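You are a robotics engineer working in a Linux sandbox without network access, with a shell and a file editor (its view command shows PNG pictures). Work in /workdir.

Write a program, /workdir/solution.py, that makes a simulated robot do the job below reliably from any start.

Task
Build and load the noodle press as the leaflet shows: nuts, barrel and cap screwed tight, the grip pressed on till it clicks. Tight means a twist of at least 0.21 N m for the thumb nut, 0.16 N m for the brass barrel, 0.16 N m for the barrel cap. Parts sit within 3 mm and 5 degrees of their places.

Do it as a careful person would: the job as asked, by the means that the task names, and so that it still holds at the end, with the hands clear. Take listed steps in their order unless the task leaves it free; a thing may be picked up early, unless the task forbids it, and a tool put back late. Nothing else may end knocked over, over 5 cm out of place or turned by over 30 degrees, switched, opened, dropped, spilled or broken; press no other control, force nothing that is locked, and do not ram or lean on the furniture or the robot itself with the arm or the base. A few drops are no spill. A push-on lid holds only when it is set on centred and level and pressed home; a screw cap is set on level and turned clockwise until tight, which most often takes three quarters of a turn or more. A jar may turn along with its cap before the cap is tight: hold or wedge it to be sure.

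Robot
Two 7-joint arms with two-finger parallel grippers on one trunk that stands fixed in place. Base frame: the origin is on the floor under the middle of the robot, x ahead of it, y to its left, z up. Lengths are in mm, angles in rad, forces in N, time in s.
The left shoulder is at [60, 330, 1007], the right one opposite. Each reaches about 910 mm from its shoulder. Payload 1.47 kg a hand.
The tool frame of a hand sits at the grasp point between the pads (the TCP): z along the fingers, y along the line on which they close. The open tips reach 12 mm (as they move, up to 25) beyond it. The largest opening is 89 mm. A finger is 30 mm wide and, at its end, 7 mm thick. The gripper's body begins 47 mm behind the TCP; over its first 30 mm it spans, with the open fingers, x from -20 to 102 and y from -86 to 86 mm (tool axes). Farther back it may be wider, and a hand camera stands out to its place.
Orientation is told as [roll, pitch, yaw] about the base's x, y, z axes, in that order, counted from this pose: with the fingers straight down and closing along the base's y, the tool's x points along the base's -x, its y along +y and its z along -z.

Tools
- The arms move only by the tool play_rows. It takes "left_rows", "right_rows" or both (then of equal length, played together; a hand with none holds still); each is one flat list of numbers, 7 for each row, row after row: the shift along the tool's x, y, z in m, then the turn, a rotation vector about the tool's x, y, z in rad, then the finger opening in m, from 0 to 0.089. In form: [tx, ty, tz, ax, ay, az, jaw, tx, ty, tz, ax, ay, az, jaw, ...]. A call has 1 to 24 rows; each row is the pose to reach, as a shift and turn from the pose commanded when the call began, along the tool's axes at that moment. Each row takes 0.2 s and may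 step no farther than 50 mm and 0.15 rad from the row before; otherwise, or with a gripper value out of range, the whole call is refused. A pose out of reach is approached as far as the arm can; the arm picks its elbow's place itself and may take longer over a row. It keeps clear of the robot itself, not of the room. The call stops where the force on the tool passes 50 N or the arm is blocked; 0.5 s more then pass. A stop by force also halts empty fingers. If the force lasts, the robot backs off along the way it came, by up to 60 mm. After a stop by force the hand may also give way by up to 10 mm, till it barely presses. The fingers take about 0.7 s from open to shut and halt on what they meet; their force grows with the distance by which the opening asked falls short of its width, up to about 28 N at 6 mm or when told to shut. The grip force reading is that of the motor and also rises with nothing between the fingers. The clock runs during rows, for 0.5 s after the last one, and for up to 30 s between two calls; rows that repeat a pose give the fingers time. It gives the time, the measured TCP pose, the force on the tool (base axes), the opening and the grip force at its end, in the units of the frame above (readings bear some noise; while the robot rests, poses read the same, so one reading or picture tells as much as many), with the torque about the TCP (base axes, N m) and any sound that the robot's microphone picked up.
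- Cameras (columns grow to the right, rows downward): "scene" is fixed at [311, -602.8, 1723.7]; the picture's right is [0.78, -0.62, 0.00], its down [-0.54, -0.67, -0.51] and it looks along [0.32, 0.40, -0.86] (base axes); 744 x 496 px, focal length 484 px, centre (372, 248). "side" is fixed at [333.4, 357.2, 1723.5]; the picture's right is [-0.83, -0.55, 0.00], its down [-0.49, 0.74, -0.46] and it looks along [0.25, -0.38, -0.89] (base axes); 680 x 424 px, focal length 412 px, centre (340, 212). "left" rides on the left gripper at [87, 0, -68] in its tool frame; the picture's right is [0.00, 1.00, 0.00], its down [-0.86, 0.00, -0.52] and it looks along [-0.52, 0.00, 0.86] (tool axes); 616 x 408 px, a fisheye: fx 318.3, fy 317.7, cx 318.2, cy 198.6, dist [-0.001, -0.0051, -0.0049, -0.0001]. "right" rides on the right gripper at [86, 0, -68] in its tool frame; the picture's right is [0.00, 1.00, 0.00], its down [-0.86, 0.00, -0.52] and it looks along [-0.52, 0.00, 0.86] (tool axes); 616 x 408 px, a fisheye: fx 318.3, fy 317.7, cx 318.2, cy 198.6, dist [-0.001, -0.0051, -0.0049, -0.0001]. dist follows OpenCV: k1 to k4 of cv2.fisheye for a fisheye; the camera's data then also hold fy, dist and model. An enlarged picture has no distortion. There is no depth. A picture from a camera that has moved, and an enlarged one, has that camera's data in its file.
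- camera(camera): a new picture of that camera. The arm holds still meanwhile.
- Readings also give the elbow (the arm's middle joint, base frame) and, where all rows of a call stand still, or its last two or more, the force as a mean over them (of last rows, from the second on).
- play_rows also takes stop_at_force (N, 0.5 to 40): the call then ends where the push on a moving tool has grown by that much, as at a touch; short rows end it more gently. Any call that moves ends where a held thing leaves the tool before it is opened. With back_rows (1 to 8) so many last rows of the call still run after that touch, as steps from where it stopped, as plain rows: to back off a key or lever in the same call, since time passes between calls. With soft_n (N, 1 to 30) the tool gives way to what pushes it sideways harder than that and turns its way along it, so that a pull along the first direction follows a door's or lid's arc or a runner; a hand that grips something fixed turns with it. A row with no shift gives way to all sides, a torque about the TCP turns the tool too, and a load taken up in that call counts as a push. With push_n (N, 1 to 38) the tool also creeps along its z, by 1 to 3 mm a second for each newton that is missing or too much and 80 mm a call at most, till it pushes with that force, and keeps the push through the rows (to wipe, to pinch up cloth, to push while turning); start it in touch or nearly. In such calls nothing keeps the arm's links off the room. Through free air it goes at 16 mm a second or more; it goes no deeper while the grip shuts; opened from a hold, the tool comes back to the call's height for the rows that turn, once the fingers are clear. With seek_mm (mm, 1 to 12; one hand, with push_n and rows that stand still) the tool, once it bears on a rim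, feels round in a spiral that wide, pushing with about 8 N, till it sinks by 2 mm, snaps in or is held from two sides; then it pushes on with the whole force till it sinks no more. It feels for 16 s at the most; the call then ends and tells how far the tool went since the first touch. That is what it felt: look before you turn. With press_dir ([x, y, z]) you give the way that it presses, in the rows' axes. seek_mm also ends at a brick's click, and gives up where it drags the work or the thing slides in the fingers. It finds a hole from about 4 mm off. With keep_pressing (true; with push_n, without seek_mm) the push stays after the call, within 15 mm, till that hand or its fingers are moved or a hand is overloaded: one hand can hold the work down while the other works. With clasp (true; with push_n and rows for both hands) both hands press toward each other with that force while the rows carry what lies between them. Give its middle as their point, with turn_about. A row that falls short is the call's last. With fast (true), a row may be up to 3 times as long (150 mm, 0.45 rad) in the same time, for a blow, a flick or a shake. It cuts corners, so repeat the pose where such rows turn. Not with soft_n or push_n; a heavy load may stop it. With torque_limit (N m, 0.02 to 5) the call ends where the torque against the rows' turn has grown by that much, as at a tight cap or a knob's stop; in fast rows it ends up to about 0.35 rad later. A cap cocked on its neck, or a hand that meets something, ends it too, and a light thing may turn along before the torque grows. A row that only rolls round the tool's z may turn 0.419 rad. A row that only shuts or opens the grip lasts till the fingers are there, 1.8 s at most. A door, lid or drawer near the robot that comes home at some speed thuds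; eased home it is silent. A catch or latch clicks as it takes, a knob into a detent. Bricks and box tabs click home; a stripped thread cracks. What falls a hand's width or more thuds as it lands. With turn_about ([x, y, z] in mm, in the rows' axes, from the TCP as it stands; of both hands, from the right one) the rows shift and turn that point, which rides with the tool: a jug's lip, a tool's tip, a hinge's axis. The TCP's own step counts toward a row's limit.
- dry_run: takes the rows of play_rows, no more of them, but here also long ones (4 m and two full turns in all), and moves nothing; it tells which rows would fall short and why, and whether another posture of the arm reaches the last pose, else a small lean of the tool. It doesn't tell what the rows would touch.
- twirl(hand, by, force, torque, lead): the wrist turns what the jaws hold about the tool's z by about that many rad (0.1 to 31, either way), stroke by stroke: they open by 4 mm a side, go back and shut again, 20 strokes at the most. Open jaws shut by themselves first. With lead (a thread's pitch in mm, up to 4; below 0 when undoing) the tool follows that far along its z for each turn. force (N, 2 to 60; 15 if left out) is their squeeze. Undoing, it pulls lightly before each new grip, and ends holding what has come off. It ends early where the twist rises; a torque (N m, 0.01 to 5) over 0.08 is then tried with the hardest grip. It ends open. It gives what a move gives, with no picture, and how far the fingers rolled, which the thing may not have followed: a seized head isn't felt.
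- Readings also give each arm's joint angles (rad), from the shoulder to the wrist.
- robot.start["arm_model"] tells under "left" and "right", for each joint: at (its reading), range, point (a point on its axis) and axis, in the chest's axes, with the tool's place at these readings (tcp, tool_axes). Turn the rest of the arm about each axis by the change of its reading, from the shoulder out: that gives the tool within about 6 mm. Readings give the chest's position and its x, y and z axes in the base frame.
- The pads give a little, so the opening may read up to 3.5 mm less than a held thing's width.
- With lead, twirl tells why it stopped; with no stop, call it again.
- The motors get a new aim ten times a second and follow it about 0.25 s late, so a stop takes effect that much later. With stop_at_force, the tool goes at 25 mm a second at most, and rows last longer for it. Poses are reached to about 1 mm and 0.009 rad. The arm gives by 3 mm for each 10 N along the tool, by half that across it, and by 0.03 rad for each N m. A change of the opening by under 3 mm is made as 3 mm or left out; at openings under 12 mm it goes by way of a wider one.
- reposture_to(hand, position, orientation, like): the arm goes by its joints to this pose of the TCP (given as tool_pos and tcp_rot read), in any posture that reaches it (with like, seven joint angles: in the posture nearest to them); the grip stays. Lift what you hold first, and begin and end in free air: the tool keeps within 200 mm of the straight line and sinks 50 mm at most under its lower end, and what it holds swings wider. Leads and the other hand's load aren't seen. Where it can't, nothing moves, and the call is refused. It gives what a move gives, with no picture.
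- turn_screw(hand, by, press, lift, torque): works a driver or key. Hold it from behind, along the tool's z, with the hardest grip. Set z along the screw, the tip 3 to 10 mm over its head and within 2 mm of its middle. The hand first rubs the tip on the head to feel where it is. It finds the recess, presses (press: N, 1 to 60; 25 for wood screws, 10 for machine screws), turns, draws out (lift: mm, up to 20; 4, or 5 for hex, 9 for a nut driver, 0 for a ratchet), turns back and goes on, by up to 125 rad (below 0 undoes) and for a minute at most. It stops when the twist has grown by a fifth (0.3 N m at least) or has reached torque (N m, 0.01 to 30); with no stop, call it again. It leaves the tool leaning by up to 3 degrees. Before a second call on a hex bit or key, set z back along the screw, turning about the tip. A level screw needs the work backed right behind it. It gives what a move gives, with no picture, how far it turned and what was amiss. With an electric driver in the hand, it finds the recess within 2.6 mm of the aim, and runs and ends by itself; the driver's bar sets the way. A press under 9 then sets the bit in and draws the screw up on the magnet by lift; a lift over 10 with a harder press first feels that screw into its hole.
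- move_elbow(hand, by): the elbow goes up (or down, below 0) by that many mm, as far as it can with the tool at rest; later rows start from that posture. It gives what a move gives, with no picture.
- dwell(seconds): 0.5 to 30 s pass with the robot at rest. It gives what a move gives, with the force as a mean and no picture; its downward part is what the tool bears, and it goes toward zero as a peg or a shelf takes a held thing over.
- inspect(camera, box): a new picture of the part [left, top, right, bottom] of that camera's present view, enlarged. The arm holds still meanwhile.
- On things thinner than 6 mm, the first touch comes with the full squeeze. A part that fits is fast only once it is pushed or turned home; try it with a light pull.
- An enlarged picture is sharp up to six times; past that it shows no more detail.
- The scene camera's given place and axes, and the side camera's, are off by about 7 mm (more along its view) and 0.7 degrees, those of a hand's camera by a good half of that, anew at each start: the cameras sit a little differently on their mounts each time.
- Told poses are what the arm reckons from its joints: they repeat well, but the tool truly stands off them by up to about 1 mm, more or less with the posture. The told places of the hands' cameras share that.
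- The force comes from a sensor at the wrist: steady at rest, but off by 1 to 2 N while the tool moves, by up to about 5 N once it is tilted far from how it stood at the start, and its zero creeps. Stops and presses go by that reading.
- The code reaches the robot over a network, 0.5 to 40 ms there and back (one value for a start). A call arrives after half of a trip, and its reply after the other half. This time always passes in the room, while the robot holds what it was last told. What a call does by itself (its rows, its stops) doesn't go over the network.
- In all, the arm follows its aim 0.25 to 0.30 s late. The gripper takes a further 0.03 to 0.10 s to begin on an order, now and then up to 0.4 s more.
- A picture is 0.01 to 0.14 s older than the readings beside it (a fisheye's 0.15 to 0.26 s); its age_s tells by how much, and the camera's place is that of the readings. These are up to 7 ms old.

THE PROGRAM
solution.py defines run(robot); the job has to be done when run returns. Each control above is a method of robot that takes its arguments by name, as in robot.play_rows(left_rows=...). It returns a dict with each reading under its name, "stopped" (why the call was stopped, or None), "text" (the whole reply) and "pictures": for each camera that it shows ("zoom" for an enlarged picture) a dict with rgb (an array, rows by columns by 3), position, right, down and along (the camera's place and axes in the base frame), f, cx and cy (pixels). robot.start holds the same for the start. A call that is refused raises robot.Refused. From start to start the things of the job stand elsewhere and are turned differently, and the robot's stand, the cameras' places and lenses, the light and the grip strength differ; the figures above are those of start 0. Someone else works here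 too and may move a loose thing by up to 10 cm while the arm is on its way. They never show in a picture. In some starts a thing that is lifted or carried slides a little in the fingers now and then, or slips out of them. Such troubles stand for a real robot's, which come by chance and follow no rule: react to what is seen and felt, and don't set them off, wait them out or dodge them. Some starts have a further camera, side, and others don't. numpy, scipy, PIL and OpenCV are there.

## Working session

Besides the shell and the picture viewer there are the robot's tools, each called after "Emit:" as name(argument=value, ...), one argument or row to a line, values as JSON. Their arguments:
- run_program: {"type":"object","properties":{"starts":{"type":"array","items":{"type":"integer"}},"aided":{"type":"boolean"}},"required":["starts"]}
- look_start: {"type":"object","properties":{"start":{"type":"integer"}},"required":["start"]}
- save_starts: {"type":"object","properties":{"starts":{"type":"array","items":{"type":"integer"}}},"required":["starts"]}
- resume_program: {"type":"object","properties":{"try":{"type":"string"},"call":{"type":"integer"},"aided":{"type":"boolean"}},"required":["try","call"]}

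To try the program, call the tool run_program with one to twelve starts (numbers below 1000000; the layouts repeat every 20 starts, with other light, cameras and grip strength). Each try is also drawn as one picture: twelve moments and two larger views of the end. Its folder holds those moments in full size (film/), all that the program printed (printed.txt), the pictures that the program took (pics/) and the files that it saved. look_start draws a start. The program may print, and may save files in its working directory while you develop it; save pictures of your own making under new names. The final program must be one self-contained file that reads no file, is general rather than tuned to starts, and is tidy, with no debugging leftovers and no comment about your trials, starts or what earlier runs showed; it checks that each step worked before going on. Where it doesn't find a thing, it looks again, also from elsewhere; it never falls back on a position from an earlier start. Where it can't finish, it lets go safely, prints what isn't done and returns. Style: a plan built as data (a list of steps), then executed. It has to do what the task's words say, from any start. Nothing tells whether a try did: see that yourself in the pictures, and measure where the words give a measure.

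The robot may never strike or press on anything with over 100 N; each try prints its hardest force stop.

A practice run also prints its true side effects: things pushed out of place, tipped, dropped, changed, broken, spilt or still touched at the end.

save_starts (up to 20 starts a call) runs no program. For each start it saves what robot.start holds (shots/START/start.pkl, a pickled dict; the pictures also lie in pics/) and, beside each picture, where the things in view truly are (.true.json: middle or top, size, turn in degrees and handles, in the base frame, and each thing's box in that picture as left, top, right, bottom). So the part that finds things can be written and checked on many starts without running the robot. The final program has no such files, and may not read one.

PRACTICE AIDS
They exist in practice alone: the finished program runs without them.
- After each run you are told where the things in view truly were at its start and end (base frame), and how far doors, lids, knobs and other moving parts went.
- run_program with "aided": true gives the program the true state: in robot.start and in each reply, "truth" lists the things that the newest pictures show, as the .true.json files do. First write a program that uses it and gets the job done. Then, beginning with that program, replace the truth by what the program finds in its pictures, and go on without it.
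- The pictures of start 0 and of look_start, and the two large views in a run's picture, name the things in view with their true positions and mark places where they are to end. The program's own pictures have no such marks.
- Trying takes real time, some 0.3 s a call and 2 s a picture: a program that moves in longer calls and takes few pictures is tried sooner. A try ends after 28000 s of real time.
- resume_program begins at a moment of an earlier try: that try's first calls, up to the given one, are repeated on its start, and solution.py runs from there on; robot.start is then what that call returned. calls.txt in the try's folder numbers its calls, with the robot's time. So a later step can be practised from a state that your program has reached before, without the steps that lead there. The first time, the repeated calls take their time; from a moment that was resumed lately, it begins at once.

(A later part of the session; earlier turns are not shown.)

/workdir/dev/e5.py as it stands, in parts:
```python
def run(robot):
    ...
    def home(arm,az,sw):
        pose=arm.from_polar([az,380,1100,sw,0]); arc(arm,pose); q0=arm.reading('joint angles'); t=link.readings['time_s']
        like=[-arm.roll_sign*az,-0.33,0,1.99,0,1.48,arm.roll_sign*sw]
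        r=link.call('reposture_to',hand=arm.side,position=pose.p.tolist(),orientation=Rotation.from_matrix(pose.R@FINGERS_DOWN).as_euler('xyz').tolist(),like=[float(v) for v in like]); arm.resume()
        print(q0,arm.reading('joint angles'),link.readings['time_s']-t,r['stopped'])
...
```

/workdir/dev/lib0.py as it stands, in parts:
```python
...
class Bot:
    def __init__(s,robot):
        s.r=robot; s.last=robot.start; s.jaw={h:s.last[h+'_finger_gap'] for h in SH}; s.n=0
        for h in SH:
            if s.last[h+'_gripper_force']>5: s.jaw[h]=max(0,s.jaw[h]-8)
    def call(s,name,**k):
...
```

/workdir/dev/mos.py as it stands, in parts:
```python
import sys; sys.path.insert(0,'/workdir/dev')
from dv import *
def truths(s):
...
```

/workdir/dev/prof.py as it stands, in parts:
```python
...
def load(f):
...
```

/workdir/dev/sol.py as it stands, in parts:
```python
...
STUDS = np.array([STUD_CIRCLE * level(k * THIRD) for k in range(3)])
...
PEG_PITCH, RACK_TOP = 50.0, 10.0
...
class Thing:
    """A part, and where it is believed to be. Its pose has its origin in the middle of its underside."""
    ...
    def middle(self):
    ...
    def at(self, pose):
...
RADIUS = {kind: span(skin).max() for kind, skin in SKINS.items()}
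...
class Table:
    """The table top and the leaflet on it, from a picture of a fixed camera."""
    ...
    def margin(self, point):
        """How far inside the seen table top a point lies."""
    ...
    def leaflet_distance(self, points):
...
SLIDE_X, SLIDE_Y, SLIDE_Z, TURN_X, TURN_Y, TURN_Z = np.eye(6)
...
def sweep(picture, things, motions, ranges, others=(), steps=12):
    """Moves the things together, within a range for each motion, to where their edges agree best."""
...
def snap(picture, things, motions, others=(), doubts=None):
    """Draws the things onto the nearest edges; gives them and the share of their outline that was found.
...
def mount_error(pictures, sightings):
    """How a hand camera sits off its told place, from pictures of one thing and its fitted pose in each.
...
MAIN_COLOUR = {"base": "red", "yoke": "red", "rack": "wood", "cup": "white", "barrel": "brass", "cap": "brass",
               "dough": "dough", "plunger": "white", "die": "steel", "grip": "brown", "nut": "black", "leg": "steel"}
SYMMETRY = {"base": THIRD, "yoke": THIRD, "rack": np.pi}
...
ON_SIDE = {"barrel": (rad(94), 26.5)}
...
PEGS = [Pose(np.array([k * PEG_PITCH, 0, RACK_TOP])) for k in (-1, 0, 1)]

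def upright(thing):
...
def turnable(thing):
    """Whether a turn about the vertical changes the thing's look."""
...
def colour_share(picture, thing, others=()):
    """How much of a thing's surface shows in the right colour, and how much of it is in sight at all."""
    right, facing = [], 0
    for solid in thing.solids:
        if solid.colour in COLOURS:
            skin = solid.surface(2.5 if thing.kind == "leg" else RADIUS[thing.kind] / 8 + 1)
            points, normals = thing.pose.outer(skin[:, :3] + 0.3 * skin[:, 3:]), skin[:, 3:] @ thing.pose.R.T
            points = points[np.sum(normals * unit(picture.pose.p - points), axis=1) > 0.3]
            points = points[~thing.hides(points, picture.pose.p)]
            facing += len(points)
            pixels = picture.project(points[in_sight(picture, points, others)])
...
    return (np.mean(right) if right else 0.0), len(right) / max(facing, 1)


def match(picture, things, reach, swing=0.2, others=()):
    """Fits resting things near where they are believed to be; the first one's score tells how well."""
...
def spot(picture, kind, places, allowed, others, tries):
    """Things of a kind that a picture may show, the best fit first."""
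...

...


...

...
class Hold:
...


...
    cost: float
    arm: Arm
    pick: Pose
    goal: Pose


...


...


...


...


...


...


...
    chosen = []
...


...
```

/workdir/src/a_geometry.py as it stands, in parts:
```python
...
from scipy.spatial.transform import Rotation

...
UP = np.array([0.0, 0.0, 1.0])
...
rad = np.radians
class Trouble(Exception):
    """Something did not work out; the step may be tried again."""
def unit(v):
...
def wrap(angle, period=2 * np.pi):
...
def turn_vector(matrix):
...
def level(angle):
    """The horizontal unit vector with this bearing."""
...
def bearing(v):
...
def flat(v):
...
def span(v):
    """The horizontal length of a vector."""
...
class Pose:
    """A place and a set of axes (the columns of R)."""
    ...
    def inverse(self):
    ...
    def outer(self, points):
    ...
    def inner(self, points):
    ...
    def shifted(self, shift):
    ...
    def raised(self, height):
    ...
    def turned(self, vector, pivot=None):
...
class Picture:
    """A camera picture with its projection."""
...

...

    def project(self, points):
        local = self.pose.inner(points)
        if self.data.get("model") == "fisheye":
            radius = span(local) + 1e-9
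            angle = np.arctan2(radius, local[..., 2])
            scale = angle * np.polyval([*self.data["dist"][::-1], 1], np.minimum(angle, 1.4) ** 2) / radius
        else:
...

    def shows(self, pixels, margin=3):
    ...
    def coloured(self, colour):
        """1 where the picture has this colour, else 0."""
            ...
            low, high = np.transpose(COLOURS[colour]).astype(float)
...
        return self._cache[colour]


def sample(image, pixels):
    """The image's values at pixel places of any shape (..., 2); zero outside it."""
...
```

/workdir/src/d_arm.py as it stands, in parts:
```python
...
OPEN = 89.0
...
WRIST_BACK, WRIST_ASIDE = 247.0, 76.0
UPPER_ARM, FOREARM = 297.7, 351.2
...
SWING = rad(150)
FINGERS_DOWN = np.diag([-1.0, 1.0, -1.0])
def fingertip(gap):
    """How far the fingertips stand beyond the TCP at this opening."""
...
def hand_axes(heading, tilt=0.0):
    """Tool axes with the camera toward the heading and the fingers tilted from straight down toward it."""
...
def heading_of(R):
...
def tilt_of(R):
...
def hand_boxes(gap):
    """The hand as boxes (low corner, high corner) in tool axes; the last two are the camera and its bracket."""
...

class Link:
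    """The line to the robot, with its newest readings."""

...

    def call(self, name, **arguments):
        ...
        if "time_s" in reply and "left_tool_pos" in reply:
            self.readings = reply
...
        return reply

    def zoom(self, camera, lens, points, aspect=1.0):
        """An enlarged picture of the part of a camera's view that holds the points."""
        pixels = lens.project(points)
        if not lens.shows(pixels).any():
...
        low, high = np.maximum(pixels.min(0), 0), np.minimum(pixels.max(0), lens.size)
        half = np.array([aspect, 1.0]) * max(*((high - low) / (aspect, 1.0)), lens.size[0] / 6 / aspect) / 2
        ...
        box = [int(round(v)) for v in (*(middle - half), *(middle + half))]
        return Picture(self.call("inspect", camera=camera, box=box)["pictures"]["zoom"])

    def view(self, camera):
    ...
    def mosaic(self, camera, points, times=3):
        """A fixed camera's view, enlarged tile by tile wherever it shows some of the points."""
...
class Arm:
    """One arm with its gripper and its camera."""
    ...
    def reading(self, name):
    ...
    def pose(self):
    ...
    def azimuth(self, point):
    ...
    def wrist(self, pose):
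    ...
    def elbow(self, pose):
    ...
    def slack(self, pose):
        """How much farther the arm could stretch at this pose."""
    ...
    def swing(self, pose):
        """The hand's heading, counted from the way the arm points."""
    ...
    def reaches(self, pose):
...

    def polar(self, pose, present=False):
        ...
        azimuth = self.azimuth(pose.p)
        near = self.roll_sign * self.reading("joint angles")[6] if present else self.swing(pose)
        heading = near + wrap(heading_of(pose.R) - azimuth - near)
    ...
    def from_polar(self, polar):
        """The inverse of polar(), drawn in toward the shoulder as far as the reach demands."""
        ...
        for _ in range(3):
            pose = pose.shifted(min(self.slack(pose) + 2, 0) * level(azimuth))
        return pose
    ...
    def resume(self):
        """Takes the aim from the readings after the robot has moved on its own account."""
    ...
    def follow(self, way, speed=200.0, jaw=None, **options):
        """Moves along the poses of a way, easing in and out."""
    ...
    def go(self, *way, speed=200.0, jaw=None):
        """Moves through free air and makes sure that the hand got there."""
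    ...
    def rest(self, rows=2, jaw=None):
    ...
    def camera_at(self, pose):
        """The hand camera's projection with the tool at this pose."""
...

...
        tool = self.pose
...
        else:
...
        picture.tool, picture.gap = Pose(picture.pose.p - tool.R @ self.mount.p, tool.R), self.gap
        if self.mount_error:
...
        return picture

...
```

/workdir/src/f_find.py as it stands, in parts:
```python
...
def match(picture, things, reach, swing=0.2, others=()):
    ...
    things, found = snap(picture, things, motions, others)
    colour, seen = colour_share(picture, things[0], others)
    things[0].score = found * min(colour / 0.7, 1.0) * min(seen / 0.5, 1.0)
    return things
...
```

```bash
cd /workdir; python - <<'E'
s=open('src/a_geometry.py').read()
s=s.replace('''            self._cache[colour] = (cv2.inRange(self._cache["hues"], low, high) > 0).astype(np.float32)
''','''            glare = (self.rgb[..., :2].min(2) > 235) & (colour in ("brass", "steel", "white"))
            self._cache[colour] = ((cv2.inRange(self._cache["hues"], low, high) > 0) | glare).astype(np.float32)
''')
open('src/a_geometry.py','w').write(s)
s=open('src/f_find.py').read()
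s=s.replace('''            glare = sample(picture.rgb, pixels).min(-1) > 235
            right.extend(np.maximum(sample(picture.coloured(solid.colour), pixels), 0.7 * glare))
''','''            right.extend(sample(picture.coloured(solid.colour), pixels))
''')
s+='''def overlaps(thing, other):
    """Whether two things would stand in each other."""
    nearest = span(np.vstack([other.points, other.middle]) - thing.middle).min()
    return nearest < 0.7 * min(RADIUS[thing.kind], 28) and {thing.kind, other.kind} != {"leg", "rack"}


'''
s=s.replace('PEGS = [','SURE = {kind: 0.33 if kind in ("base", "rack") else 0.45 for kind in MAIN_COLOUR}\nPEGS = [')
open('src/f_find.py','w').write(s)
s=open('src/d_arm.py').read()
s=s.replace('STRETCH = 638.0','STRETCH = 642.0')
s=s.replace('''        return self.slack(pose) > 0 and span(self.wrist(pose) - self.shoulder) > 190 and abs(self.swing(pose)) < SWING
''','''        swing = SWING if abs(tilt_of(pose.R)) < rad(12) else rad(85)
        return self.slack(pose) > 0 and span(self.wrist(pose) - self.shoulder) > 190 and abs(self.swing(pose)) < swing
''')
s=s.replace("min(self.slack(pose) + 4, 0)","min(self.slack(pose) + 2, 0)")
s=s.replace('''            self.readings = reply
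''','''            self.readings = reply
        trace_call(self, name, arguments, reply)  # DEBUG
''')
s=s.replace('''    def look(self, points):
        """An enlarged picture of the points from the hand camera, or None if they are out of its view."""
        tool = self.pose
        picture = self.link.zoom(self.side, self.camera_at(tool), points)
        if picture:
            picture.tool, picture.gap = Pose(picture.pose.p - tool.R @ self.mount.p, tool.R), self.gap
            if self.mount_error:
                picture.pose = picture.tool @ self.mount_error @ picture.tool.inverse() @ picture.pose
        return picture
''','''    def look(self, points=None, margin=0.0):
        """A picture from the hand camera; with points, an enlarged one of them and a margin round them."""
        tool = self.pose
        if points is None:
            picture = self.link.view(self.side)
        else:
            lens = self.camera_at(tool)
            spread = margin * np.vstack([lens.pose.R.T[:2], -lens.pose.R.T[:2]])
            picture = self.link.zoom(self.side, lens, np.reshape(points[:, None] + spread, (-1, 3)))
        picture.tool, picture.gap = Pose(picture.pose.p - tool.R @ self.mount.p, tool.R), self.gap
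        if self.mount_error:
            picture.remount(self.mount_error)
        return picture

    def carried(self, pose=None):
        """What the hand holds, as a list, with the tool where it is or at another pose."""
        return [self.held.at((pose or self.pose) @ self.hold)] if self.held else []
''')
s=s.replace('''that holds the points, or None if it has none of them."""''','''that holds the points."""''').replace('''        if not lens.shows(pixels).any():
            return None
''','''        if not lens.shows(pixels).any():
            raise Trouble(f"the place is out of the {camera} camera's view")
''')
open('src/d_arm.py','w').write(s)
s=open('src/a_geometry.py').read()
s=s.replace('''    def project(self, points):''','''    def remount(self, error):
        """Corrects a hand camera's place by an error given in tool axes."""
        self.pose = self.tool @ error @ self.tool.inverse() @ self.pose

    def project(self, points):''')
open('src/a_geometry.py','w').write(s)
E
cat > src/g_scene.py <<'E'
# ---------------------------------------------------------------- what is known of the scene

PARTS = {"base": 1, "yoke": 1, "rack": 1, "leg": 3, "cup": 1, "barrel": 1, "cap": 1, "dough": 1, "plunger": 1,
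         "die": 1, "grip": 1, "nut": 3}
CORNERS = np.array(list(itertools.product((0, 1), repeat=3)))


def segment_distance(points, a, b):
    share = np.clip((points - a) @ (b - a) / ((b - a) @ (b - a)), 0, 1)
    return np.linalg.norm(points - a - share[:, None] * (b - a), axis=1)


class Scene:
    """The table, the loose things on it, and the press as far as it is built."""

    def __init__(self, table):
        self.table = table
        self.loose = []
        self.press = []

    @property
    def things(self):
        return self.press + self.loose

    @property
    def base(self):
        return self.press[0]

    def without(self, *things):
        return [thing for thing in self.things if thing not in things]

    def missing(self, kind):
        return PARTS[kind] - sum(thing.kind == kind for thing in self.things)

    def group(self, thing):
        """A thing and all that moves along with it."""
        if thing in self.press:
            return self.press
        legs = [leg for leg in self.loose if leg.kind == "leg" and self.on_rack(leg)]
        return [thing, *legs] if thing.kind == "rack" else [thing]

    def on_rack(self, leg):
        return upright(leg) and leg.pose.p[2] > self.table.z + RACK_TOP / 2

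    def move(self, thing, pose):
        change = pose @ thing.pose.inverse()
        for member in self.group(thing):
            member.pose = change @ member.pose

    def on_table(self, place):
        return self.table.margin(place) > -25 and self.table.leaflet_distance(place[None])[0] > -10

    def places(self, near=None, reach=150.0):
        """A grid of places over the whole top, or near a point."""
        table = self.table
        depths, asides = np.arange(-60, 560, 4.0), np.arange(table.ends[0] - 60, table.ends[1] + 60, 4.0)
        if near is not None:
            steps = np.arange(-reach, reach, 3.0)
            depths, asides = near @ table.inward - table.front + steps, near @ table.along + steps
        return table.place(*np.meshgrid(depths, asides))

    def sightings(self, picture, kind, others, near=None):
        """Things of a kind that a picture surely shows besides the others, the best fit first."""
        guesses = spot(picture, kind, self.places(near, 150 + RADIUS[kind]), self.on_table, others, 1 + 2 * PARTS[kind])
        for rack in [thing for thing in others if thing.kind == "rack" and kind == "leg"]:
            guesses = [match(picture, [Thing(kind, rack.pose @ peg)], 5, others=others)[0] for peg in PEGS] + guesses
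        found = []
        for guess in guesses:
            if guess.score > SURE[kind] and not any(overlaps(guess, other) for other in [*others, *found]):
                found.append(guess)
        return found

    def add_missing(self, picture):
        for kind in PARTS:
            if self.missing(kind):
                found = self.sightings(picture, kind, self.things)[:self.missing(kind)]
                (self.press if kind == "base" else self.loose).extend(found)
                note("found", kind, *[f"{f.middle.round()} {f.score:.2f}" for f in found])  # DEBUG

    def update(self, picture, near, carried=()):
        """Brings the things round a place up to date from a hand camera's picture; gives those that are gone."""
        gone = []
        for thing in [self.base, *self.loose]:
            group = self.group(thing)
            others = [other for other in self.without(*group) if span(other.middle - thing.middle) < 260] + [*carried]
            if span(thing.middle - near) < 190 + RADIUS[thing.kind] and colour_share(picture, thing, others)[1] > 0.6:
                seen = match(picture, group, 6 if thing.kind == "leg" else 22, others=others)[0]
                note("  update", thing.kind, (seen.middle - thing.middle)[:2].round(1), round(seen.score, 2))  # DEBUG
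                if seen.score > 0.85 * SURE[thing.kind]:
                    self.move(thing, seen.pose)
                else:
                    gone.append(thing)
        for thing in list(gone):
            found = self.sightings(picture, thing.kind, [*self.without(*gone, *self.group(thing)), *carried], thing.middle)
            note("  gone", thing.kind, *[f"{f.middle.round()} {f.score:.2f}" for f in found])  # DEBUG
            if found:
                self.move(thing, min(found, key=lambda other: span(other.middle - thing.middle)).pose)
                gone.remove(thing)
        return gone

    def clearance(self, arm, pose, gap, points):
        """How far the hand and the forearm stay off the points, the table and the leaflet."""
        boxes = hand_boxes(gap)
        corners = pose.outer(boxes[:, CORNERS, np.arange(3)])
        joints = np.array([*pose.outer([[0, 0, -150], [0, 0, -WRIST_BACK - 25]]), arm.wrist(pose), arm.elbow(pose)])
        spaces = [corners[[2, 3, 4, 7, 8, 9, 10, 11, 12, 13, 14], :, 2].min() - self.table.z,
                  joints[:, 2].min() - 55 - self.table.z,
                  self.table.leaflet_distance(corners.reshape(-1, 3)).min() - 8,
                  self.table.leaflet_distance(joints).min() - 60]
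        spaces += [segment_distance(points, a, b).min() - 55 for a, b in zip(joints, joints[1:])]
        local = pose.inner(points)
        local = local[np.all((local > (-90, -120, -180)) & (local < (140, 120, 55)), axis=1)][:, None]
        beyond = np.maximum(boxes[:, 0] - local, local - boxes[:, 1])
        return (np.linalg.norm(np.maximum(beyond, 0), axis=2) + np.minimum(beyond.max(2), 0)).min(initial=min(30, *spaces))


def cloud(things):
    return np.vstack([thing.points for thing in things])


E
cat > src/h_plan.py <<'E'
# ---------------------------------------------------------------- choosing grasps


@dataclass(frozen=True)
class Hold:
    """How a part is taken."""
    width: float            # between the pads
    low: float              # the height on the part down to which the fingertips go
    floor: float            # the height on the part that a tilted finger's corner stays above
    tilt: float             # the most tilt, in degrees, with which it is brought to the press
    aside: float = 0.0      # how far off the middle of the pads it is held
    squeeze: float = 8.0    # by how much the opening asked falls short of the width


HOLDS = {
    "cup": Hold(81.2, 17, 10, 35),
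    "leg": Hold(18.0, 55, 40, 40),
    "yoke": Hold(65.6, 2, 2, 20, aside=9.5),
    "nut": Hold(29.8, 4, 2, 30),
    "die": Hold(39.8, 9.5, 9.5, 10),
    "barrel": Hold(48.6, 45, 25, 30),
    "dough": Hold(37.0, 20, 12, 35, squeeze=1.0),
    "plunger": Hold(11.0, 55, 42, 40),
    "cap": Hold(56.0, 5, 3, 20),
    "grip": Hold(44.0, 10, 3, 20),
}
TILTS = (0, 5, 10, 15, 20, 25, 30, 35, 40, 45, 50, 55, 60)
SPARE = 9.0
HOVER = 100.0


@dataclass(frozen=True)
class Transfer:
    """A way to bring a thing to a goal: the arm, the tool's pose at the pick, and the thing's pose at the end."""
    cost: float
    arm: Arm
    pick: Pose
    goal: Pose


def open_gap(kind):
    return min(HOLDS[kind].width + 2 * SPARE, OPEN)


def grasp_pose(thing, heading, tilt):
    """The tool's pose for holding a thing."""
    hold, R = HOLDS[thing.kind], hand_axes(heading, tilt)
    if not upright(thing):
        return Pose(thing.pose.outer(UP * (40 + 7 * np.sin(tilt))) - 6 * R[:, 2], R)
    aside = -min(16 * np.sin(tilt), 8.0)
    if hold.aside:
        aside = hold.aside * np.sign(np.cos(3 * (heading - bearing(thing.pose.R[:, 0]))))
    height = max(hold.low, hold.floor + (15.5 + aside) * np.sin(tilt))
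    return Pose(thing.pose.outer(UP * height) - R @ (aside, 0, fingertip(hold.width)), R)


def headings(thing, arm):
    """The headings with which a thing can be taken."""
    if not upright(thing):
        return bearing(thing.axis) + np.array([np.pi, 0])
    if thing.kind == "yoke":
        return bearing(thing.pose.R[:, 0]) + np.arange(6) * np.pi / 3
    return arm.azimuth(thing.middle) + rad(np.arange(-140, 141, 10))


def pose_cost(scene, arm, pose, gap, points, rise):
    """How awkward it is to come straight down to a pose from so far above it; infinite if it can't be done."""
    if not (arm.reaches(pose) and arm.reaches(pose.raised(rise))):
        return np.inf
    space = min(scene.clearance(arm, pose.raised(height), gap, points) for height in (0, 30))
    if space < 2.5:
        return np.inf
    return 0.2 * max(18 - space, 0) ** 2 + 2 * abs(arm.swing(pose)) + 0.5 * max(15 - arm.slack(pose), 0)


def picks(scene, thing, arm, tilt, points):
    """The costs and tool poses with which an arm can take a thing at this tilt, the best first."""
    poses = [grasp_pose(thing, heading, tilt) for heading in headings(thing, arm)]
    costs = [pose_cost(scene, arm, pose, open_gap(thing.kind), points, 60) for pose in poses]
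    return [(costs[index] + np.degrees(tilt), poses[index]) for index in np.argsort(costs) if costs[index] < np.inf]


def best_transfer(scene, arms, thing, goals, tilts, rise=60.0, extra=()):
    """The least awkward way to bring a thing to one of the goals, or None."""
    best, points = Transfer(np.inf, None, None, None), cloud([*scene.without(thing), *extra])
    for tilt, arm in itertools.product(tilts, arms):
        options = picks(scene, thing, arm, rad(tilt), points) if tilt < best.cost else []
        for cost, pick in options[:6 if turnable(thing) else 1]:
            for goal in goals:
                place = goal @ thing.pose.inverse() @ pick
                if place.R[2, 2] < -0.3 and cost < best.cost:
                    total = cost + pose_cost(scene, arm, place, min(HOLDS[thing.kind].width + 10, OPEN), points, rise)
                    best = min(best, Transfer(total, arm, pick, goal), key=lambda transfer: transfer.cost)
    return best if best.arm else None


def turned_goals(thing, pose):
    """A goal with all the turns about the vertical that leave the thing's fit the same."""
    return [pose.turned(UP * yaw) for yaw in np.arange(0, 6.28, SYMMETRY.get(thing.kind, rad(10)))]


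def free_places(scene, thing, arms, count=12):
    """Places on the table where a thing can wait, roomy and within easy reach of the arms; the best first."""
    table = scene.table
    places = table.place(*np.meshgrid(np.arange(RADIUS[thing.kind] + 40, 340, 15), np.arange(*table.ends, 15)))
    places = np.array([place for place in places.reshape(-1, 3) if table.margin(place) > RADIUS[thing.kind] + 30])
    room = cKDTree(flat(cloud(scene.without(thing)))).query(flat(places))[0] - RADIUS[thing.kind]
    costs = np.where(room > 22, 2 * np.maximum(70 - room, 0), np.inf) + np.maximum(210 - span(places - scene.base.middle), 0)
    for arm in arms:
        distance = span(places - arm.shoulder)
        costs += np.maximum(distance - 660, 0) + 0.1 * abs(distance - 500)
    chosen = []
    while len(chosen) < count and costs.min() < np.inf:
        chosen.append(places[np.argmin(costs)])
        costs[span(places - chosen[-1]) < 40] = np.inf
    return chosen


E
sed -i 's/^from scipy.spatial.transform import Rotation/from scipy.spatial import cKDTree\nfrom scipy.spatial.transform import Rotation/' src/a_geometry.py
cat > dev/dbg.py <<'E'
import pickle,time,sys
np.set_printoptions(precision=2,suppress=True,linewidth=200,legacy='1.25')
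class DBG: calls=0; t=0; truth={}; file=None; pics=0; quiet=False
def note(*a):
    if DBG.quiet: return
    DBG.file=DBG.file or open('log.txt','w')
    print(f'[{DBG.calls} {DBG.t:.0f}s]',*a,file=DBG.file,flush=True)
def trace_call(link,name,args,reply):
    DBG.calls+=1; DBG.t=link.readings.get('time_s',0)
    if reply.get('pictures'): DBG.pics+=1
    if reply.get('truth'): DBG.truth=reply['truth']
    extra=[l for l in reply['text'].split('\n') if l.strip() and not l.startswith(('left_','right_','time_s','chest','truth'))]
    if name not in('camera','inspect') and (reply['stopped'] or len(extra)>1 or name!='play_rows'): note('   >',name,' | '.join(extra)[:400])
NAMES={'base':'press base','cup':'catching cup','yoke':'press yoke','leg':'press leg','die':'noodle die','dough':'dough roll','plunger':'press plunger','nut':'thumb nut','barrel':'brass barrel','cap':'barrel cap','grip':'plunger grip','rack':'peg board'}
def truly(thing):
    L=[t for t in DBG.truth if t['name']==NAMES[thing.kind]]
    if not L: return ''
    t=min(L,key=lambda t:np.linalg.norm(t['centre']-thing.middle)); c=np.array(t['centre'])
    if thing.kind=='yoke': c=c-18*level(rad(t['yaw']+90))
    return f"(belief-truth {(thing.middle-c).round(1)} z{t['foot_top_z']} yaw {t['yaw']} tilt {t['tilt']})"
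def pack(pic):
    d=dict(pic.data); d['rgb']=cv2.imencode('.png',pic.rgb)[1]
    return dict(data=d,pose=(pic.pose.p,pic.pose.R),tool=pic.tool and (pic.tool.p,pic.tool.R),gap=pic.gap)
def keep(tag,pic,things,others=()):
    if DBG.quiet: return
    f=lambda L:[(t.kind,t.pose.p,t.pose.R,t.score) for t in L]
    pickle.dump((pack(pic),f(things),f(others),DBG.truth),open(f'k{DBG.calls:04d}_{tag}.pkl','wb'))
E
cat > dev/build.sh <<'E'
#!/bin/bash
# usage: build.sh [extra files] -> solution.py with debugging; build.sh final -> clean solution.py
cd /workdir; cat src/*.py dev/dbg.py > dev/sol.py
if [ "$1" = final ]; then cat src/*.py | grep -v '# DEBUG$' > solution.py; else cat dev/sol.py "$@" > solution.py; fi
E
dev/build.sh
cat > dev/plan.py <<'E'
import sys; sys.path.insert(0,'/workdir/dev')
from mos import *
DBG.quiet=True
class Rb: pass
SE=[('cup',14),('leg',14),('leg',14),('leg',14),('yoke',89),('nut',101.5),('nut',101.5),('nut',101.5),('die',101),('barrel',102),('dough',160),('plunger',152),('cap',167),('grip',227)]
RISE=dict(cup=120,leg=125,yoke=50,cap=90)
for s in map(int,sys.argv[1:]):
    r=Rb(); r.start=pickle.load(open(f'/workdir/shots/{s}/start.pkl','rb')); L=Link(r); arms=[Arm(L,x) for x in('right','left')]
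    S=Scene(Table(Picture(r.start['pictures']['scene']))); th=truths(s); S.press=th[:1]; S.loose=th[1:]; out=''; t0=time.time()
    for k,z in SE:
        t=[t for t in S.loose if t.kind==k][0]; n=sum(x.kind==k for x in S.press)
        seat=S.base.pose@Pose(UP*z+(STUDS[n] if k in('leg','nut') else 0))
        if k!='barrel':
            tr=best_transfer(S,arms,t,turned_goals(t,seat),[x for x in TILTS if x<=HOLDS[k].tilt],RISE.get(k,40))
            if tr: out+=f' {k[:2]}:{tr.arm.side[0]}{np.degrees(tilt_of(tr.pick.R)):.0f}/{tr.cost:.0f}'
            else:
                o=[(c,a.side[0],x) for a in arms for x in TILTS for c,p in picks(S,t,a,rad(x),cloud(S.without(t)))[:1]]
                out+=f' {k[:2].upper()}:'+('%.0f%s%d'%min(o) if o else 'NONE')
        S.loose.remove(t); t.pose=seat.raised(-43*(k=='dough')); S.press.append(t)
    print(s,out.replace('-0','0'),round(time.time()-t0))
E
export OMP_NUM_THREADS=1; python dev/plan.py $(seq 0 19)
```

```text
0  cu:r0/24 le:l30/43 le:l0/13 le:l20/33 yo:l15/18 nu:l30/41 nu:l0/13 nu:l30/46 di:r0/39 do:r0/35 pl:r0/0 ca:r20/43 GR:34r30 3
1  cu:r0/20 le:r0/14 le:r0/13 le:r5/18 yo:r0/6 nu:r0/13 nu:r0/16 nu:r0/13 di:r0/39 do:r0/36 pl:r0/0 ca:r20/45 gr:r0/0 3
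2  cu:r5/30 le:r25/39 le:l10/23 le:l25/38 yo:r5/15 nu:r5/20 nu:r0/16 nu:r10/23 di:r10/41 do:r10/48 pl:r0/0 CA:NONE gr:r0/0 4
3  cu:r0/20 le:l0/13 le:l25/38 le:l10/23 yo:l5/12 nu:r30/47 nu:l20/35 nu:r15/27 di:r5/40 do:r0/35 pl:r0/0 ca:r20/45 gr:r5/5 3
4  CU:20r20 le:l5/17 le:l5/18 le:l25/38 yo:l10/15 nu:l0/18 nu:l0/16 nu:l25/36 di:r5/38 do:r5/40 pl:r5/5 ca:l20/46 gr:r10/10 4
5  CU:31r30 le:l30/43 le:l0/13 le:l20/33 yo:l15/18 nu:r10/23 nu:l0/14 nu:r15/26 di:r0/40 DO:52l50 pl:r0/0 ca:r20/43 gr:r5/9 4
6  cu:r0/15 le:l25/38 le:l0/13 le:l15/28 yo:l15/16 nu:r10/24 nu:l0/14 nu:r0/13 di:r5/39 DO:83r40 pl:r25/28 ca:r20/43 gr:r10/14 3
7  cu:r5/26 le:l30/43 le:l0/13 le:l15/28 yo:l15/17 nu:r15/28 nu:l0/15 nu:r0/12 di:r0/38 do:r5/40 pl:r5/5 ca:r20/43 gr:r10/10 4
8  CU:36r35 le:r25/43 le:l10/23 le:l25/38 yo:r10/16 nu:r5/19 nu:r0/16 NU:71r40 di:r0/38 do:r35/78 pl:r0/0 ca:r20/43 gr:r0/0 3
9  CU:25r25 le:l0/13 le:l10/23 le:l0/13 YO:34l30 nu:l0/14 nu:l10/22 nu:l0/17 di:r0/39 do:r10/50 pl:r35/36 ca:r20/44 gr:r0/0 4
10  cu:r0/17 le:l35/48 le:l10/23 le:l25/38 yo:l20/26 nu:r5/19 nu:r0/16 nu:r0/13 DI:71r40 do:r0/35 pl:r20/23 ca:r20/43 gr:r0/0 4
11  CU:35l35 le:l20/33 le:l0/13 le:l10/23 yo:l0/7 nu:l15/33 nu:l5/19 nu:r0/13 di:l5/39 do:r0/37 pl:r0/0 ca:r20/43 gr:r5/9 4
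12  CU:32r30 le:l25/38 le:l0/13 le:l10/23 yo:l10/13 nu:r15/28 nu:l0/13 nu:l20/36 di:r0/39 DO:49l45 pl:r5/5 CA:30r30 gr:r10/10 3
13  CU:33r30 le:l25/38 le:l0/13 le:l10/23 yo:r0/7 nu:l25/38 nu:l20/31 nu:l15/29 di:r0/38 do:r25/78 pl:r15/15 ca:r20/42 gr:r0/0 3
14  cu:r0/17 le:r0/14 le:r0/14 le:r0/13 yo:r0/6 nu:r0/15 nu:r5/19 nu:r0/14 di:r0/37 do:r0/35 pl:r0/1 ca:r20/42 gr:r0/0 3
15  cu:r5/29 le:l10/23 le:l10/23 le:l35/48 yo:l20/30 nu:l10/22 nu:r0/12 nu:r20/33 di:r5/39 do:r5/41 pl:r10/10 CA:45r40 gr:r10/10 4
16  CU:21r20 le:l15/28 le:l0/13 le:l5/18 yo:l0/8 nu:r5/22 nu:l25/35 nu:l0/14 di:r0/39 do:r0/35 pl:r35/35 ca:r20/43 gr:r0/0 3
17  cu:r0/20 le:r0/14 le:r5/19 le:r5/20 yo:r0/7 nu:r0/13 nu:r0/15 nu:r0/13 di:r0/39 do:r0/35 pl:r0/1 ca:r20/43 gr:r0/0 3
18  cu:r0/17 le:l30/43 le:l5/18 le:l15/28 yo:r10/15 NU:45l40 nu:l0/15 nu:r15/26 di:r0/38 do:r10/49 pl:r0/0 ca:r20/77 gr:r5/5 3
19  CU:30r30 le:r15/28 le:l10/23 le:l25/38 yo:l20/25 nu:r20/34 nu:r0/16 nu:r0/13 di:r0/39 DO:NONE pl:r0/0 ca:r20/43 gr:r0/1 4
```

```bash
cd /workdir; python - <<'E'
s=open('src/h_plan.py').read()
s=s.replace('''    space = min(scene.clearance(arm, pose.raised(height), gap, points) for height in (0, 30))
''','''    points = points[points[:, 2] > hand_corners(pose, gap)[..., 2].min() - 2]
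    space = min(scene.clearance(arm, pose.raised(height), gap, points) for height in (0, 30))
''').replace('"cap": Hold(56.0, 5, 3, 20)','"cap": Hold(56.0, 8, 3, 20)')
open('src/h_plan.py','w').write(s)
s=open('src/g_scene.py').read()
s=s.replace('''CORNERS = np.array(list(itertools.product((0, 1), repeat=3)))
''','')
s=s.replace('''        boxes = hand_boxes(gap)
        corners = pose.outer(boxes[:, CORNERS, np.arange(3)])
''','''        boxes, corners = hand_boxes(gap), hand_corners(pose, gap)
''').replace("segment_distance(points, a, b).min() - 55","segment_distance(points, a, b).min(initial=np.inf) - 55")
open('src/g_scene.py','w').write(s)
s=open('src/d_arm.py').read()
s=s.replace('''class Link:''','''def hand_corners(pose, gap):
    return pose.outer(hand_boxes(gap)[:, list(itertools.product((0, 1), repeat=3)), np.arange(3)])


class Link:''')
open('src/d_arm.py','w').write(s)
E
cat > src/i_move.py <<'E'
# ---------------------------------------------------------------- moving about and looking


class Observer:
    """Moves the arms through free air and keeps the scene up to date."""

    def __init__(self, robot):
        self.link = Link(robot)
        self.arms = [Arm(self.link, side) for side in ("right", "left")]
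        self.cameras = [camera for camera in ("scene", "side") if camera in robot.start["pictures"]]
        self.scene = Scene(Table(Picture(robot.start["pictures"]["scene"])))

    def way(self, arm, goal, gap):
        """The lowest way to a pose, swinging round the shoulder, that keeps well above everything."""
        scene, points = self.scene, cloud(self.scene.without(arm.held))
        tree = cKDTree(points)

        def space(pose):
            loads = [thing.points for thing in arm.carried(pose)]
            return min([scene.clearance(arm, pose, gap, points)]
                       + [min(tree.query(load)[0].min(), scene.table.leaflet_distance(load).min()) for load in loads])

        def hang(pose):
            return pose.p[2] - min(part[..., 2].min() for part in [hand_corners(pose, gap), cloud(arm.carried(pose))] if len(part))

        start, end = arm.polar(arm.aim, True), arm.polar(goal)
        need = min(22, space(arm.aim) - 2, space(goal) - 2)
        lowest = scene.table.z + 105 + max(hang(arm.aim), hang(goal)) if span(goal.p - arm.aim.p) > 70 else 0
        for height in max(start[2], end[2], lowest) + np.arange(0, 260, 25):
            stops = [start, np.r_[start[:2], height, start[3:]], np.r_[end[:2], height, end[3:]], end]
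            way = [arm.from_polar(polar) for a, b in zip(stops, stops[1:])
                   for polar in np.linspace(a, b, int(np.max(abs(b - a) / (0.04, 25, 25, 0.25, 0.15))) + 2)[1:]]
            if all(space(pose) > need for pose in way):
                return way[:-1] + [goal]
        raise Trouble(f"there is no free way for the {arm.side} arm")

    def travel(self, arm, goal, jaw=None):
        for other in self.arms:
            if other is not arm:
                self.park(other)
        if not arm.held and abs(arm.reading("joint angles")[2]) > 0.9:
            self.park(arm)
        arm.go(*self.way(arm, goal, max(arm.gap, jaw or 0)), jaw=jaw)

    def park(self, arm):
        """Swings an arm aside and gives it back its plain posture, with the elbow on top."""
        if not arm.parked:
            azimuth = bearing(self.scene.table.inward) + np.sign(arm.shoulder[1]) * rad(55)
            pose = arm.from_polar([azimuth, 380, 1100, 0, 0])
            arm.go(*self.way(arm, pose, arm.gap))
            if abs(arm.reading("joint angles")[2]) > 0.3:
                self.link.call("reposture_to", hand=arm.side, position=pose.p.tolist(),
                               orientation=Rotation.from_matrix(pose.R @ FINGERS_DOWN).as_euler("xyz").tolist(),
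                               like=[float(-arm.roll_sign * azimuth), -0.33, 0, 1.99, 0, 1.48, 0])
                arm.resume()
            arm.parked = True

    def survey(self):
        """Looks for all that is not known yet: with the fixed cameras, then with the arms aside, then by hand."""
        scene, table = self.scene, self.scene.table
        top = table.place(*np.meshgrid(np.arange(10, 480, 30), np.arange(*table.ends, 30))).reshape(-1, 3)

        def pictures():
            yield from (self.link.mosaic(camera, np.vstack([top, top + 80 * UP])) for camera in self.cameras)
            for arm in self.arms:
                self.park(arm)
            yield from (self.link.mosaic(camera, np.vstack([top, top + 80 * UP])) for camera in self.cameras)
            for arm, side in itertools.product(self.arms, (-40, -20, 0, 20, 40)):
                pose = arm.from_polar([bearing(table.inward) + rad(side), 620, table.z + 330, 0, rad(25)])
                if table.margin(pose.p) > -60:
                    self.travel(arm, pose, OPEN)
                    yield arm.look()

        for picture in pictures():
            scene.add_missing(picture)
            keep("survey", picture, scene.things)  # DEBUG
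            if not any(scene.missing(kind) for kind in PARTS):
                return

    def calibrate(self, arm):
        """Finds how a hand camera truly sits, from views all round the base or, if that is too far, another thing."""
        scene = self.scene
        thing = min([scene.base, *(thing for thing in scene.loose if thing.kind in ("yoke", "cup", "cap", "dough", "nut"))],
                    key=lambda thing: max(span(thing.middle - arm.shoulder) - 690, 0) - RADIUS[thing.kind])
        first, pictures = thing.middle, []
        motions = [SLIDE_X, SLIDE_Y, SLIDE_Z] + ([TURN_Z] if turnable(thing) else [])

        def fit(picture, reach):
            seen = sweep(picture, match(picture, [thing], reach, others=scene.without(thing)), motions[:3], [3, 3, 10])
            return snap(picture, seen, motions, scene.without(thing))[0][0]

        height = max(cloud(scene.group(thing))[:, 2].max() + 70, scene.table.z + 135)
        for swing, tilt, rise in ((140, 0, 100), (140, 0, 0), (70, 0, 0), (0, 30, 0), (-70, 0, 0), (-140, 0, 0)):
            radius = span(thing.middle - arm.shoulder) - 30 * max(np.cos(rad(swing)), 0)
            self.travel(arm, arm.from_polar([arm.azimuth(thing.middle), radius, height + rise, rad(swing), rad(tilt)]), OPEN)
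            if not pictures:
                seen = match(arm.look(), [thing], 40)[0]
                if seen.score > SURE[thing.kind] and not any(other.mount_error for other in self.arms):
                    for other in scene.things:
                        other.pose = other.pose.shifted(seen.middle - first)
                self.glance(arm, thing)
            pictures.append(arm.look(thing.points, 15))
        error, sightings = Pose(np.zeros(3)), [fit(picture, 18) for picture in pictures]
        for _ in range(2):
            change, seen, miss = mount_error(pictures, sightings)
            error = change @ error
            for picture in pictures:
                picture.remount(change)
            sightings = [snap(picture, [seen], motions, scene.without(thing))[0][0] for picture in pictures]
        note("calibrated", arm.side, "on", thing.kind, error.p, np.degrees(turn_vector(error.R)), "miss", round(miss, 2), "z", round(seen.pose.p[2], 1), truly(seen), *[(s.pose.p - seen.pose.p).round(1) for s in sightings])  # DEBUG
        if miss > 0.6:
            raise Trouble(f"the views of the {arm.side} camera do not agree")
        arm.mount_error = error
        scene.move(thing, seen.pose.raised(thing.pose.p[2] - seen.pose.p[2]))

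    def glance(self, arm, thing):
        """Makes sure with the hand camera that a thing and its neighbours are still where they were."""
        scene = self.scene
        picture = arm.look()
        gone = scene.update(picture, thing.middle, arm.carried())
        keep("glance", picture, scene.things)  # DEBUG
        if thing in gone:
            raise Lost(thing)

    def measure(self, arm, thing, reach=6.0):
        """Takes a close look at a loose thing, or at a part of the press; gives how far it stood off."""
        scene, before = self.scene, thing.points
        picture, others = arm.look(thing.points, reach + 6), scene.near(thing) + arm.carried()
        seen = match(picture, [thing], reach, 0.08, others)[0]
        note("  measure", thing.kind, (seen.middle - thing.middle)[:2].round(1), round(seen.score, 2), truly(seen))  # DEBUG
        keep("measure", picture, [seen], others)  # DEBUG
        if seen.score < 0.7 * SURE[thing.kind]:
            return np.inf
        scene.move(thing, seen.pose)
        return span(thing.points - before).max()


E
python - <<'E'
s=open('/workdir/src/g_scene.py').read()
s=s.replace('''def cloud(things):
    return np.vstack([thing.points for thing in things])
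''','''def cloud(things):
    return np.vstack([np.zeros((0, 3)), *(thing.points for thing in things)])
''')
s=s.replace('''    def missing(self, kind):''','''    def near(self, thing):
        return [other for other in self.without(thing) if span(other.middle - thing.middle) < 130 + RADIUS[other.kind]]

    def missing(self, kind):''')
s=s.replace('''others = [other for other in self.without(*group) if span(other.middle - thing.middle) < 260] + [*carried]''','''others = [other for other in self.near(thing) if other not in group] + [*carried]''')
s=s.replace('''class Scene:''','''class Lost(Trouble):
    """A thing is not where it was believed to be."""

    def __init__(self, thing):
        super().__init__(f"the {thing.kind} is not where it was")
        self.thing = thing


class Scene:''')
open('/workdir/src/g_scene.py','w').write(s)
s=open('/workdir/src/f_find.py').read()
s=s.replace("colour, seen = colour_share(picture, things[0], others)","colour, seen = colour_share(picture, things[0], [*things[1:], *others])").replace("min(seen / 0.5, 1.0)","min(seen / 0.3, 1.0)")
open('/workdir/src/f_find.py','w').write(s)
E
cat > src/j_hand.py <<'E'
# ---------------------------------------------------------------- handling the parts


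class Handler(Observer):
    """Picks things up, carries them and sets them down."""

    def grasp(self, arm, thing, pose):
        """Comes down on a thing from just above and shuts the fingers on it."""
        hold = HOLDS[thing.kind]
        if arm.follow([pose], 25, stop_at_force=5)["stopped"]:
            raise Trouble(f"the fingers met something on their way to the {thing.kind}")
        arm.rest(1, hold.width - hold.squeeze)
        note("  grasp", thing.kind, "gap", arm.gap, "grip", arm.reading("gripper_force"), "force", arm.force, "off", pose.inner(arm.pose.p))  # DEBUG
        if not -3.6 < arm.gap - hold.width < 2:
            raise Trouble(f"the fingers did not shut on the {thing.kind}")

    def pick(self, thing, plan):
        """Takes a loose thing in the way that the plan gives for where it lies; gives that transfer."""
        for _ in range(5):
            transfer = plan()
            if not transfer:
                raise Trouble(f"the {thing.kind} cannot be taken where it lies")
            arm, before = transfer.arm, thing.pose
            note("pick", thing.kind, arm.side, "cost", round(transfer.cost), "swing, tilt", np.degrees(arm.polar(transfer.pick)[3:]).round())  # DEBUG
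            if not arm.mount_error:
                self.calibrate(arm)
                continue
            self.travel(arm, self.above(arm, transfer.pick, HOVER), OPEN)
            self.glance(arm, thing)
            self.measure(arm, thing)
            transfer = plan()
            if not transfer or transfer.arm is not arm or span(thing.pose.p - before.p) > 25:
                continue
            heading, tilt, gap = heading_of(transfer.pick.R), tilt_of(transfer.pick.R), open_gap(thing.kind)
            rise = thing.points[:, 2].max() + 8 - hand_corners(transfer.pick, gap)[0, :, 2].min()
            self.travel(arm, transfer.pick.raised(rise), gap)
            if self.measure(arm, thing, 4) > 3:
                continue
            pose = grasp_pose(thing, min(headings(thing, arm), key=lambda h: abs(wrap(h - heading))), tilt)
            self.grasp(arm, thing, pose)
            self.scene.loose.remove(thing)
            arm.held, arm.hold = thing, arm.pose.inverse() @ thing.pose
            arm.hold = arm.hold.shifted((0, -arm.hold.outer(UP * HOLDS[thing.kind].low)[1], 0))
            self.check_hold(arm)  # DEBUG
            arm.go(arm.aim.raised(25), speed=50)
            arm.go(self.above(arm, arm.aim, 35))
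            self.check_hold(arm)
            return transfer
        raise Trouble(f"the {thing.kind} does not stay in its place")

    @staticmethod
    def above(arm, pose, height):
        return arm.from_polar(arm.polar(pose.raised(height)))

    def check_hold(self, arm):
        """Looks at how the held thing sits between the fingers."""
        thing = arm.carried()[0]
        picture = arm.look(thing.points, 8)
        ahead, across = level(heading_of(arm.pose.R)), arm.pose.R[:, 1]
        motions = [np.r_[ahead, 0, 0, 0], np.r_[across, 0, 0, 0], SLIDE_Z, np.r_[0, 0, 0, across], TURN_Z]
        (seen,), found = snap(picture, sweep(picture, [thing], [motions[0], motions[1], motions[3]], [3, 1, 0.06], steps=5), motions, doubts=[2, 1, 1, 0.05, 0.05])
        note("  hold", thing.kind, "gap", arm.gap, "ahead/across/up", (np.array([ahead, across, UP]) @ (seen.middle - thing.middle)), "turn", np.degrees(np.array([across, UP]) @ turn_vector(seen.pose.R @ thing.pose.R.T)), "q", round(found, 2), truly(thing))  # DEBUG
        keep("hold", picture, [seen])  # DEBUG

    def tool_for(self, arm, goal):
        """The tool's pose that brings the held thing to a goal."""
        return goal @ arm.hold.inverse()

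    def lower(self, arm, pose, force, speed=25.0):
        """Lets the held thing down toward a pose, giving way sideways; gives how far above it the tool ends."""
        free = arm.force
        for _ in range(4):
            reply = arm.follow([arm.aim.raised(pose.p[2] - arm.aim.p[2])], speed, stop_at_force=force)
            push = arm.force - free
            note("  lower: above", round(arm.pose.p[2] - pose.p[2], 1), "aside", (arm.pose.p - pose.p)[:2], "push", push)  # DEBUG
            if not reply["stopped"] or span(push) < 1.5:
                break
            arm.go(arm.aim.shifted(0.9 * unit(flat(push)) + UP * (1 + 0.3 * max(push[2], 0))), speed=25)
        return arm.pose.p[2] - pose.p[2]

    def release(self, arm, rise):
        """Lets go and draws the hand straight up."""
        arm.rest(1, HOLDS[arm.held.kind].width + 10)
        arm.held = None
        arm.go(arm.aim.raised(min(rise, 30)), self.above(arm, arm.aim, rise), speed=100)


E
cat > dev/e7.py <<'E'
SE=[('cup',14,17.5),('leg',14,118),('leg',14,118),('leg',14,118),('yoke',89,118),('nut',101.5,118)]
def put(H,k,z,mouth,stop=False,force=6):
    S=H.scene; t=min([t for t in S.loose if t.kind==k],key=lambda t:span(t.middle)); n=sum(x.kind==k for x in S.press)
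    local=Pose(UP*z+(STUDS[n] if k in('leg','nut') else 0)); top=cloud(S.press)[:,2].max()
    rise=top+20-S.base.pose.p[2]-z
    tr=H.pick(t,lambda:best_transfer(S,H.arms,t,turned_goals(t,S.base.pose@local),[x for x in TILTS if x<=HOLDS[k].tilt],rise))
    arm=tr.arm; local=S.base.pose.inverse()@tr.goal
    tool=lambda:H.tool_for(arm,S.base.pose@local)
    back=-level(heading_of(tool().R))*(min(RADIUS[k],40)+10)*(0.5+2*np.sin(tilt_of(tool().R)))
    H.travel(arm,H.above(arm,tool().shifted(back),rise+15)); H.check_hold(arm)
    H.glance(arm,S.base)
    pic=arm.look(cloud(S.press),6); seen=match(pic,S.press,4,0.05,arm.carried()); note('  press',(seen[0].middle-S.base.middle),seen[0].score,truly(seen[0])); keep('press',pic,seen,arm.carried())
    S.move(S.base,seen[0].pose)
    arm.go(tool().raised(rise),tool().raised(mouth-z+6),speed=100)
    note('  at mouth, off',arm.pose.p-arm.aim.p)
    if mouth-z>8 and H.lower(arm,tool().raised(3),force)>2: pass
    else: H.lower(arm,tool().raised(-4),force,8)
    t.pose=arm.carried()[0].pose; S.press.append(t); note('  seated at',S.base.pose.inner(t.pose.p),'push',arm.force)
    if stop: return arm,t
    H.release(arm,rise); t.pose=S.base.pose@local; arm.look(); note('  after',truly(t))
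    return arm,t
def run(robot):
    H=Handler(robot); H.survey()
    for k,z,m in SE: arm,t=put(H,k,z,m,k=='nut')
    arm.look(); note(truly(t))
    pickle.dump((H.scene.table.__dict__|{'leaflet':(H.scene.table.leaflet.p,H.scene.table.leaflet.R)},[[(t.kind,t.pose.p,t.pose.R) for t in L] for L in(H.scene.press,H.scene.loose)],[a.mount_error and (a.mount_error.p,a.mount_error.R) for a in H.arms]),open('state.pkl','wb'))
    for i in range(4):
        r=H.link.call('twirl',hand=arm.side,by=12,lead=1.5,torque=0.3); print(r['text']); arm.look(); note(truly(t),arm.pose.p)
        if r['stopped']: break
E
dev/build.sh dev/e7.py; python -c "import solution"
```

```text
(no output)
```

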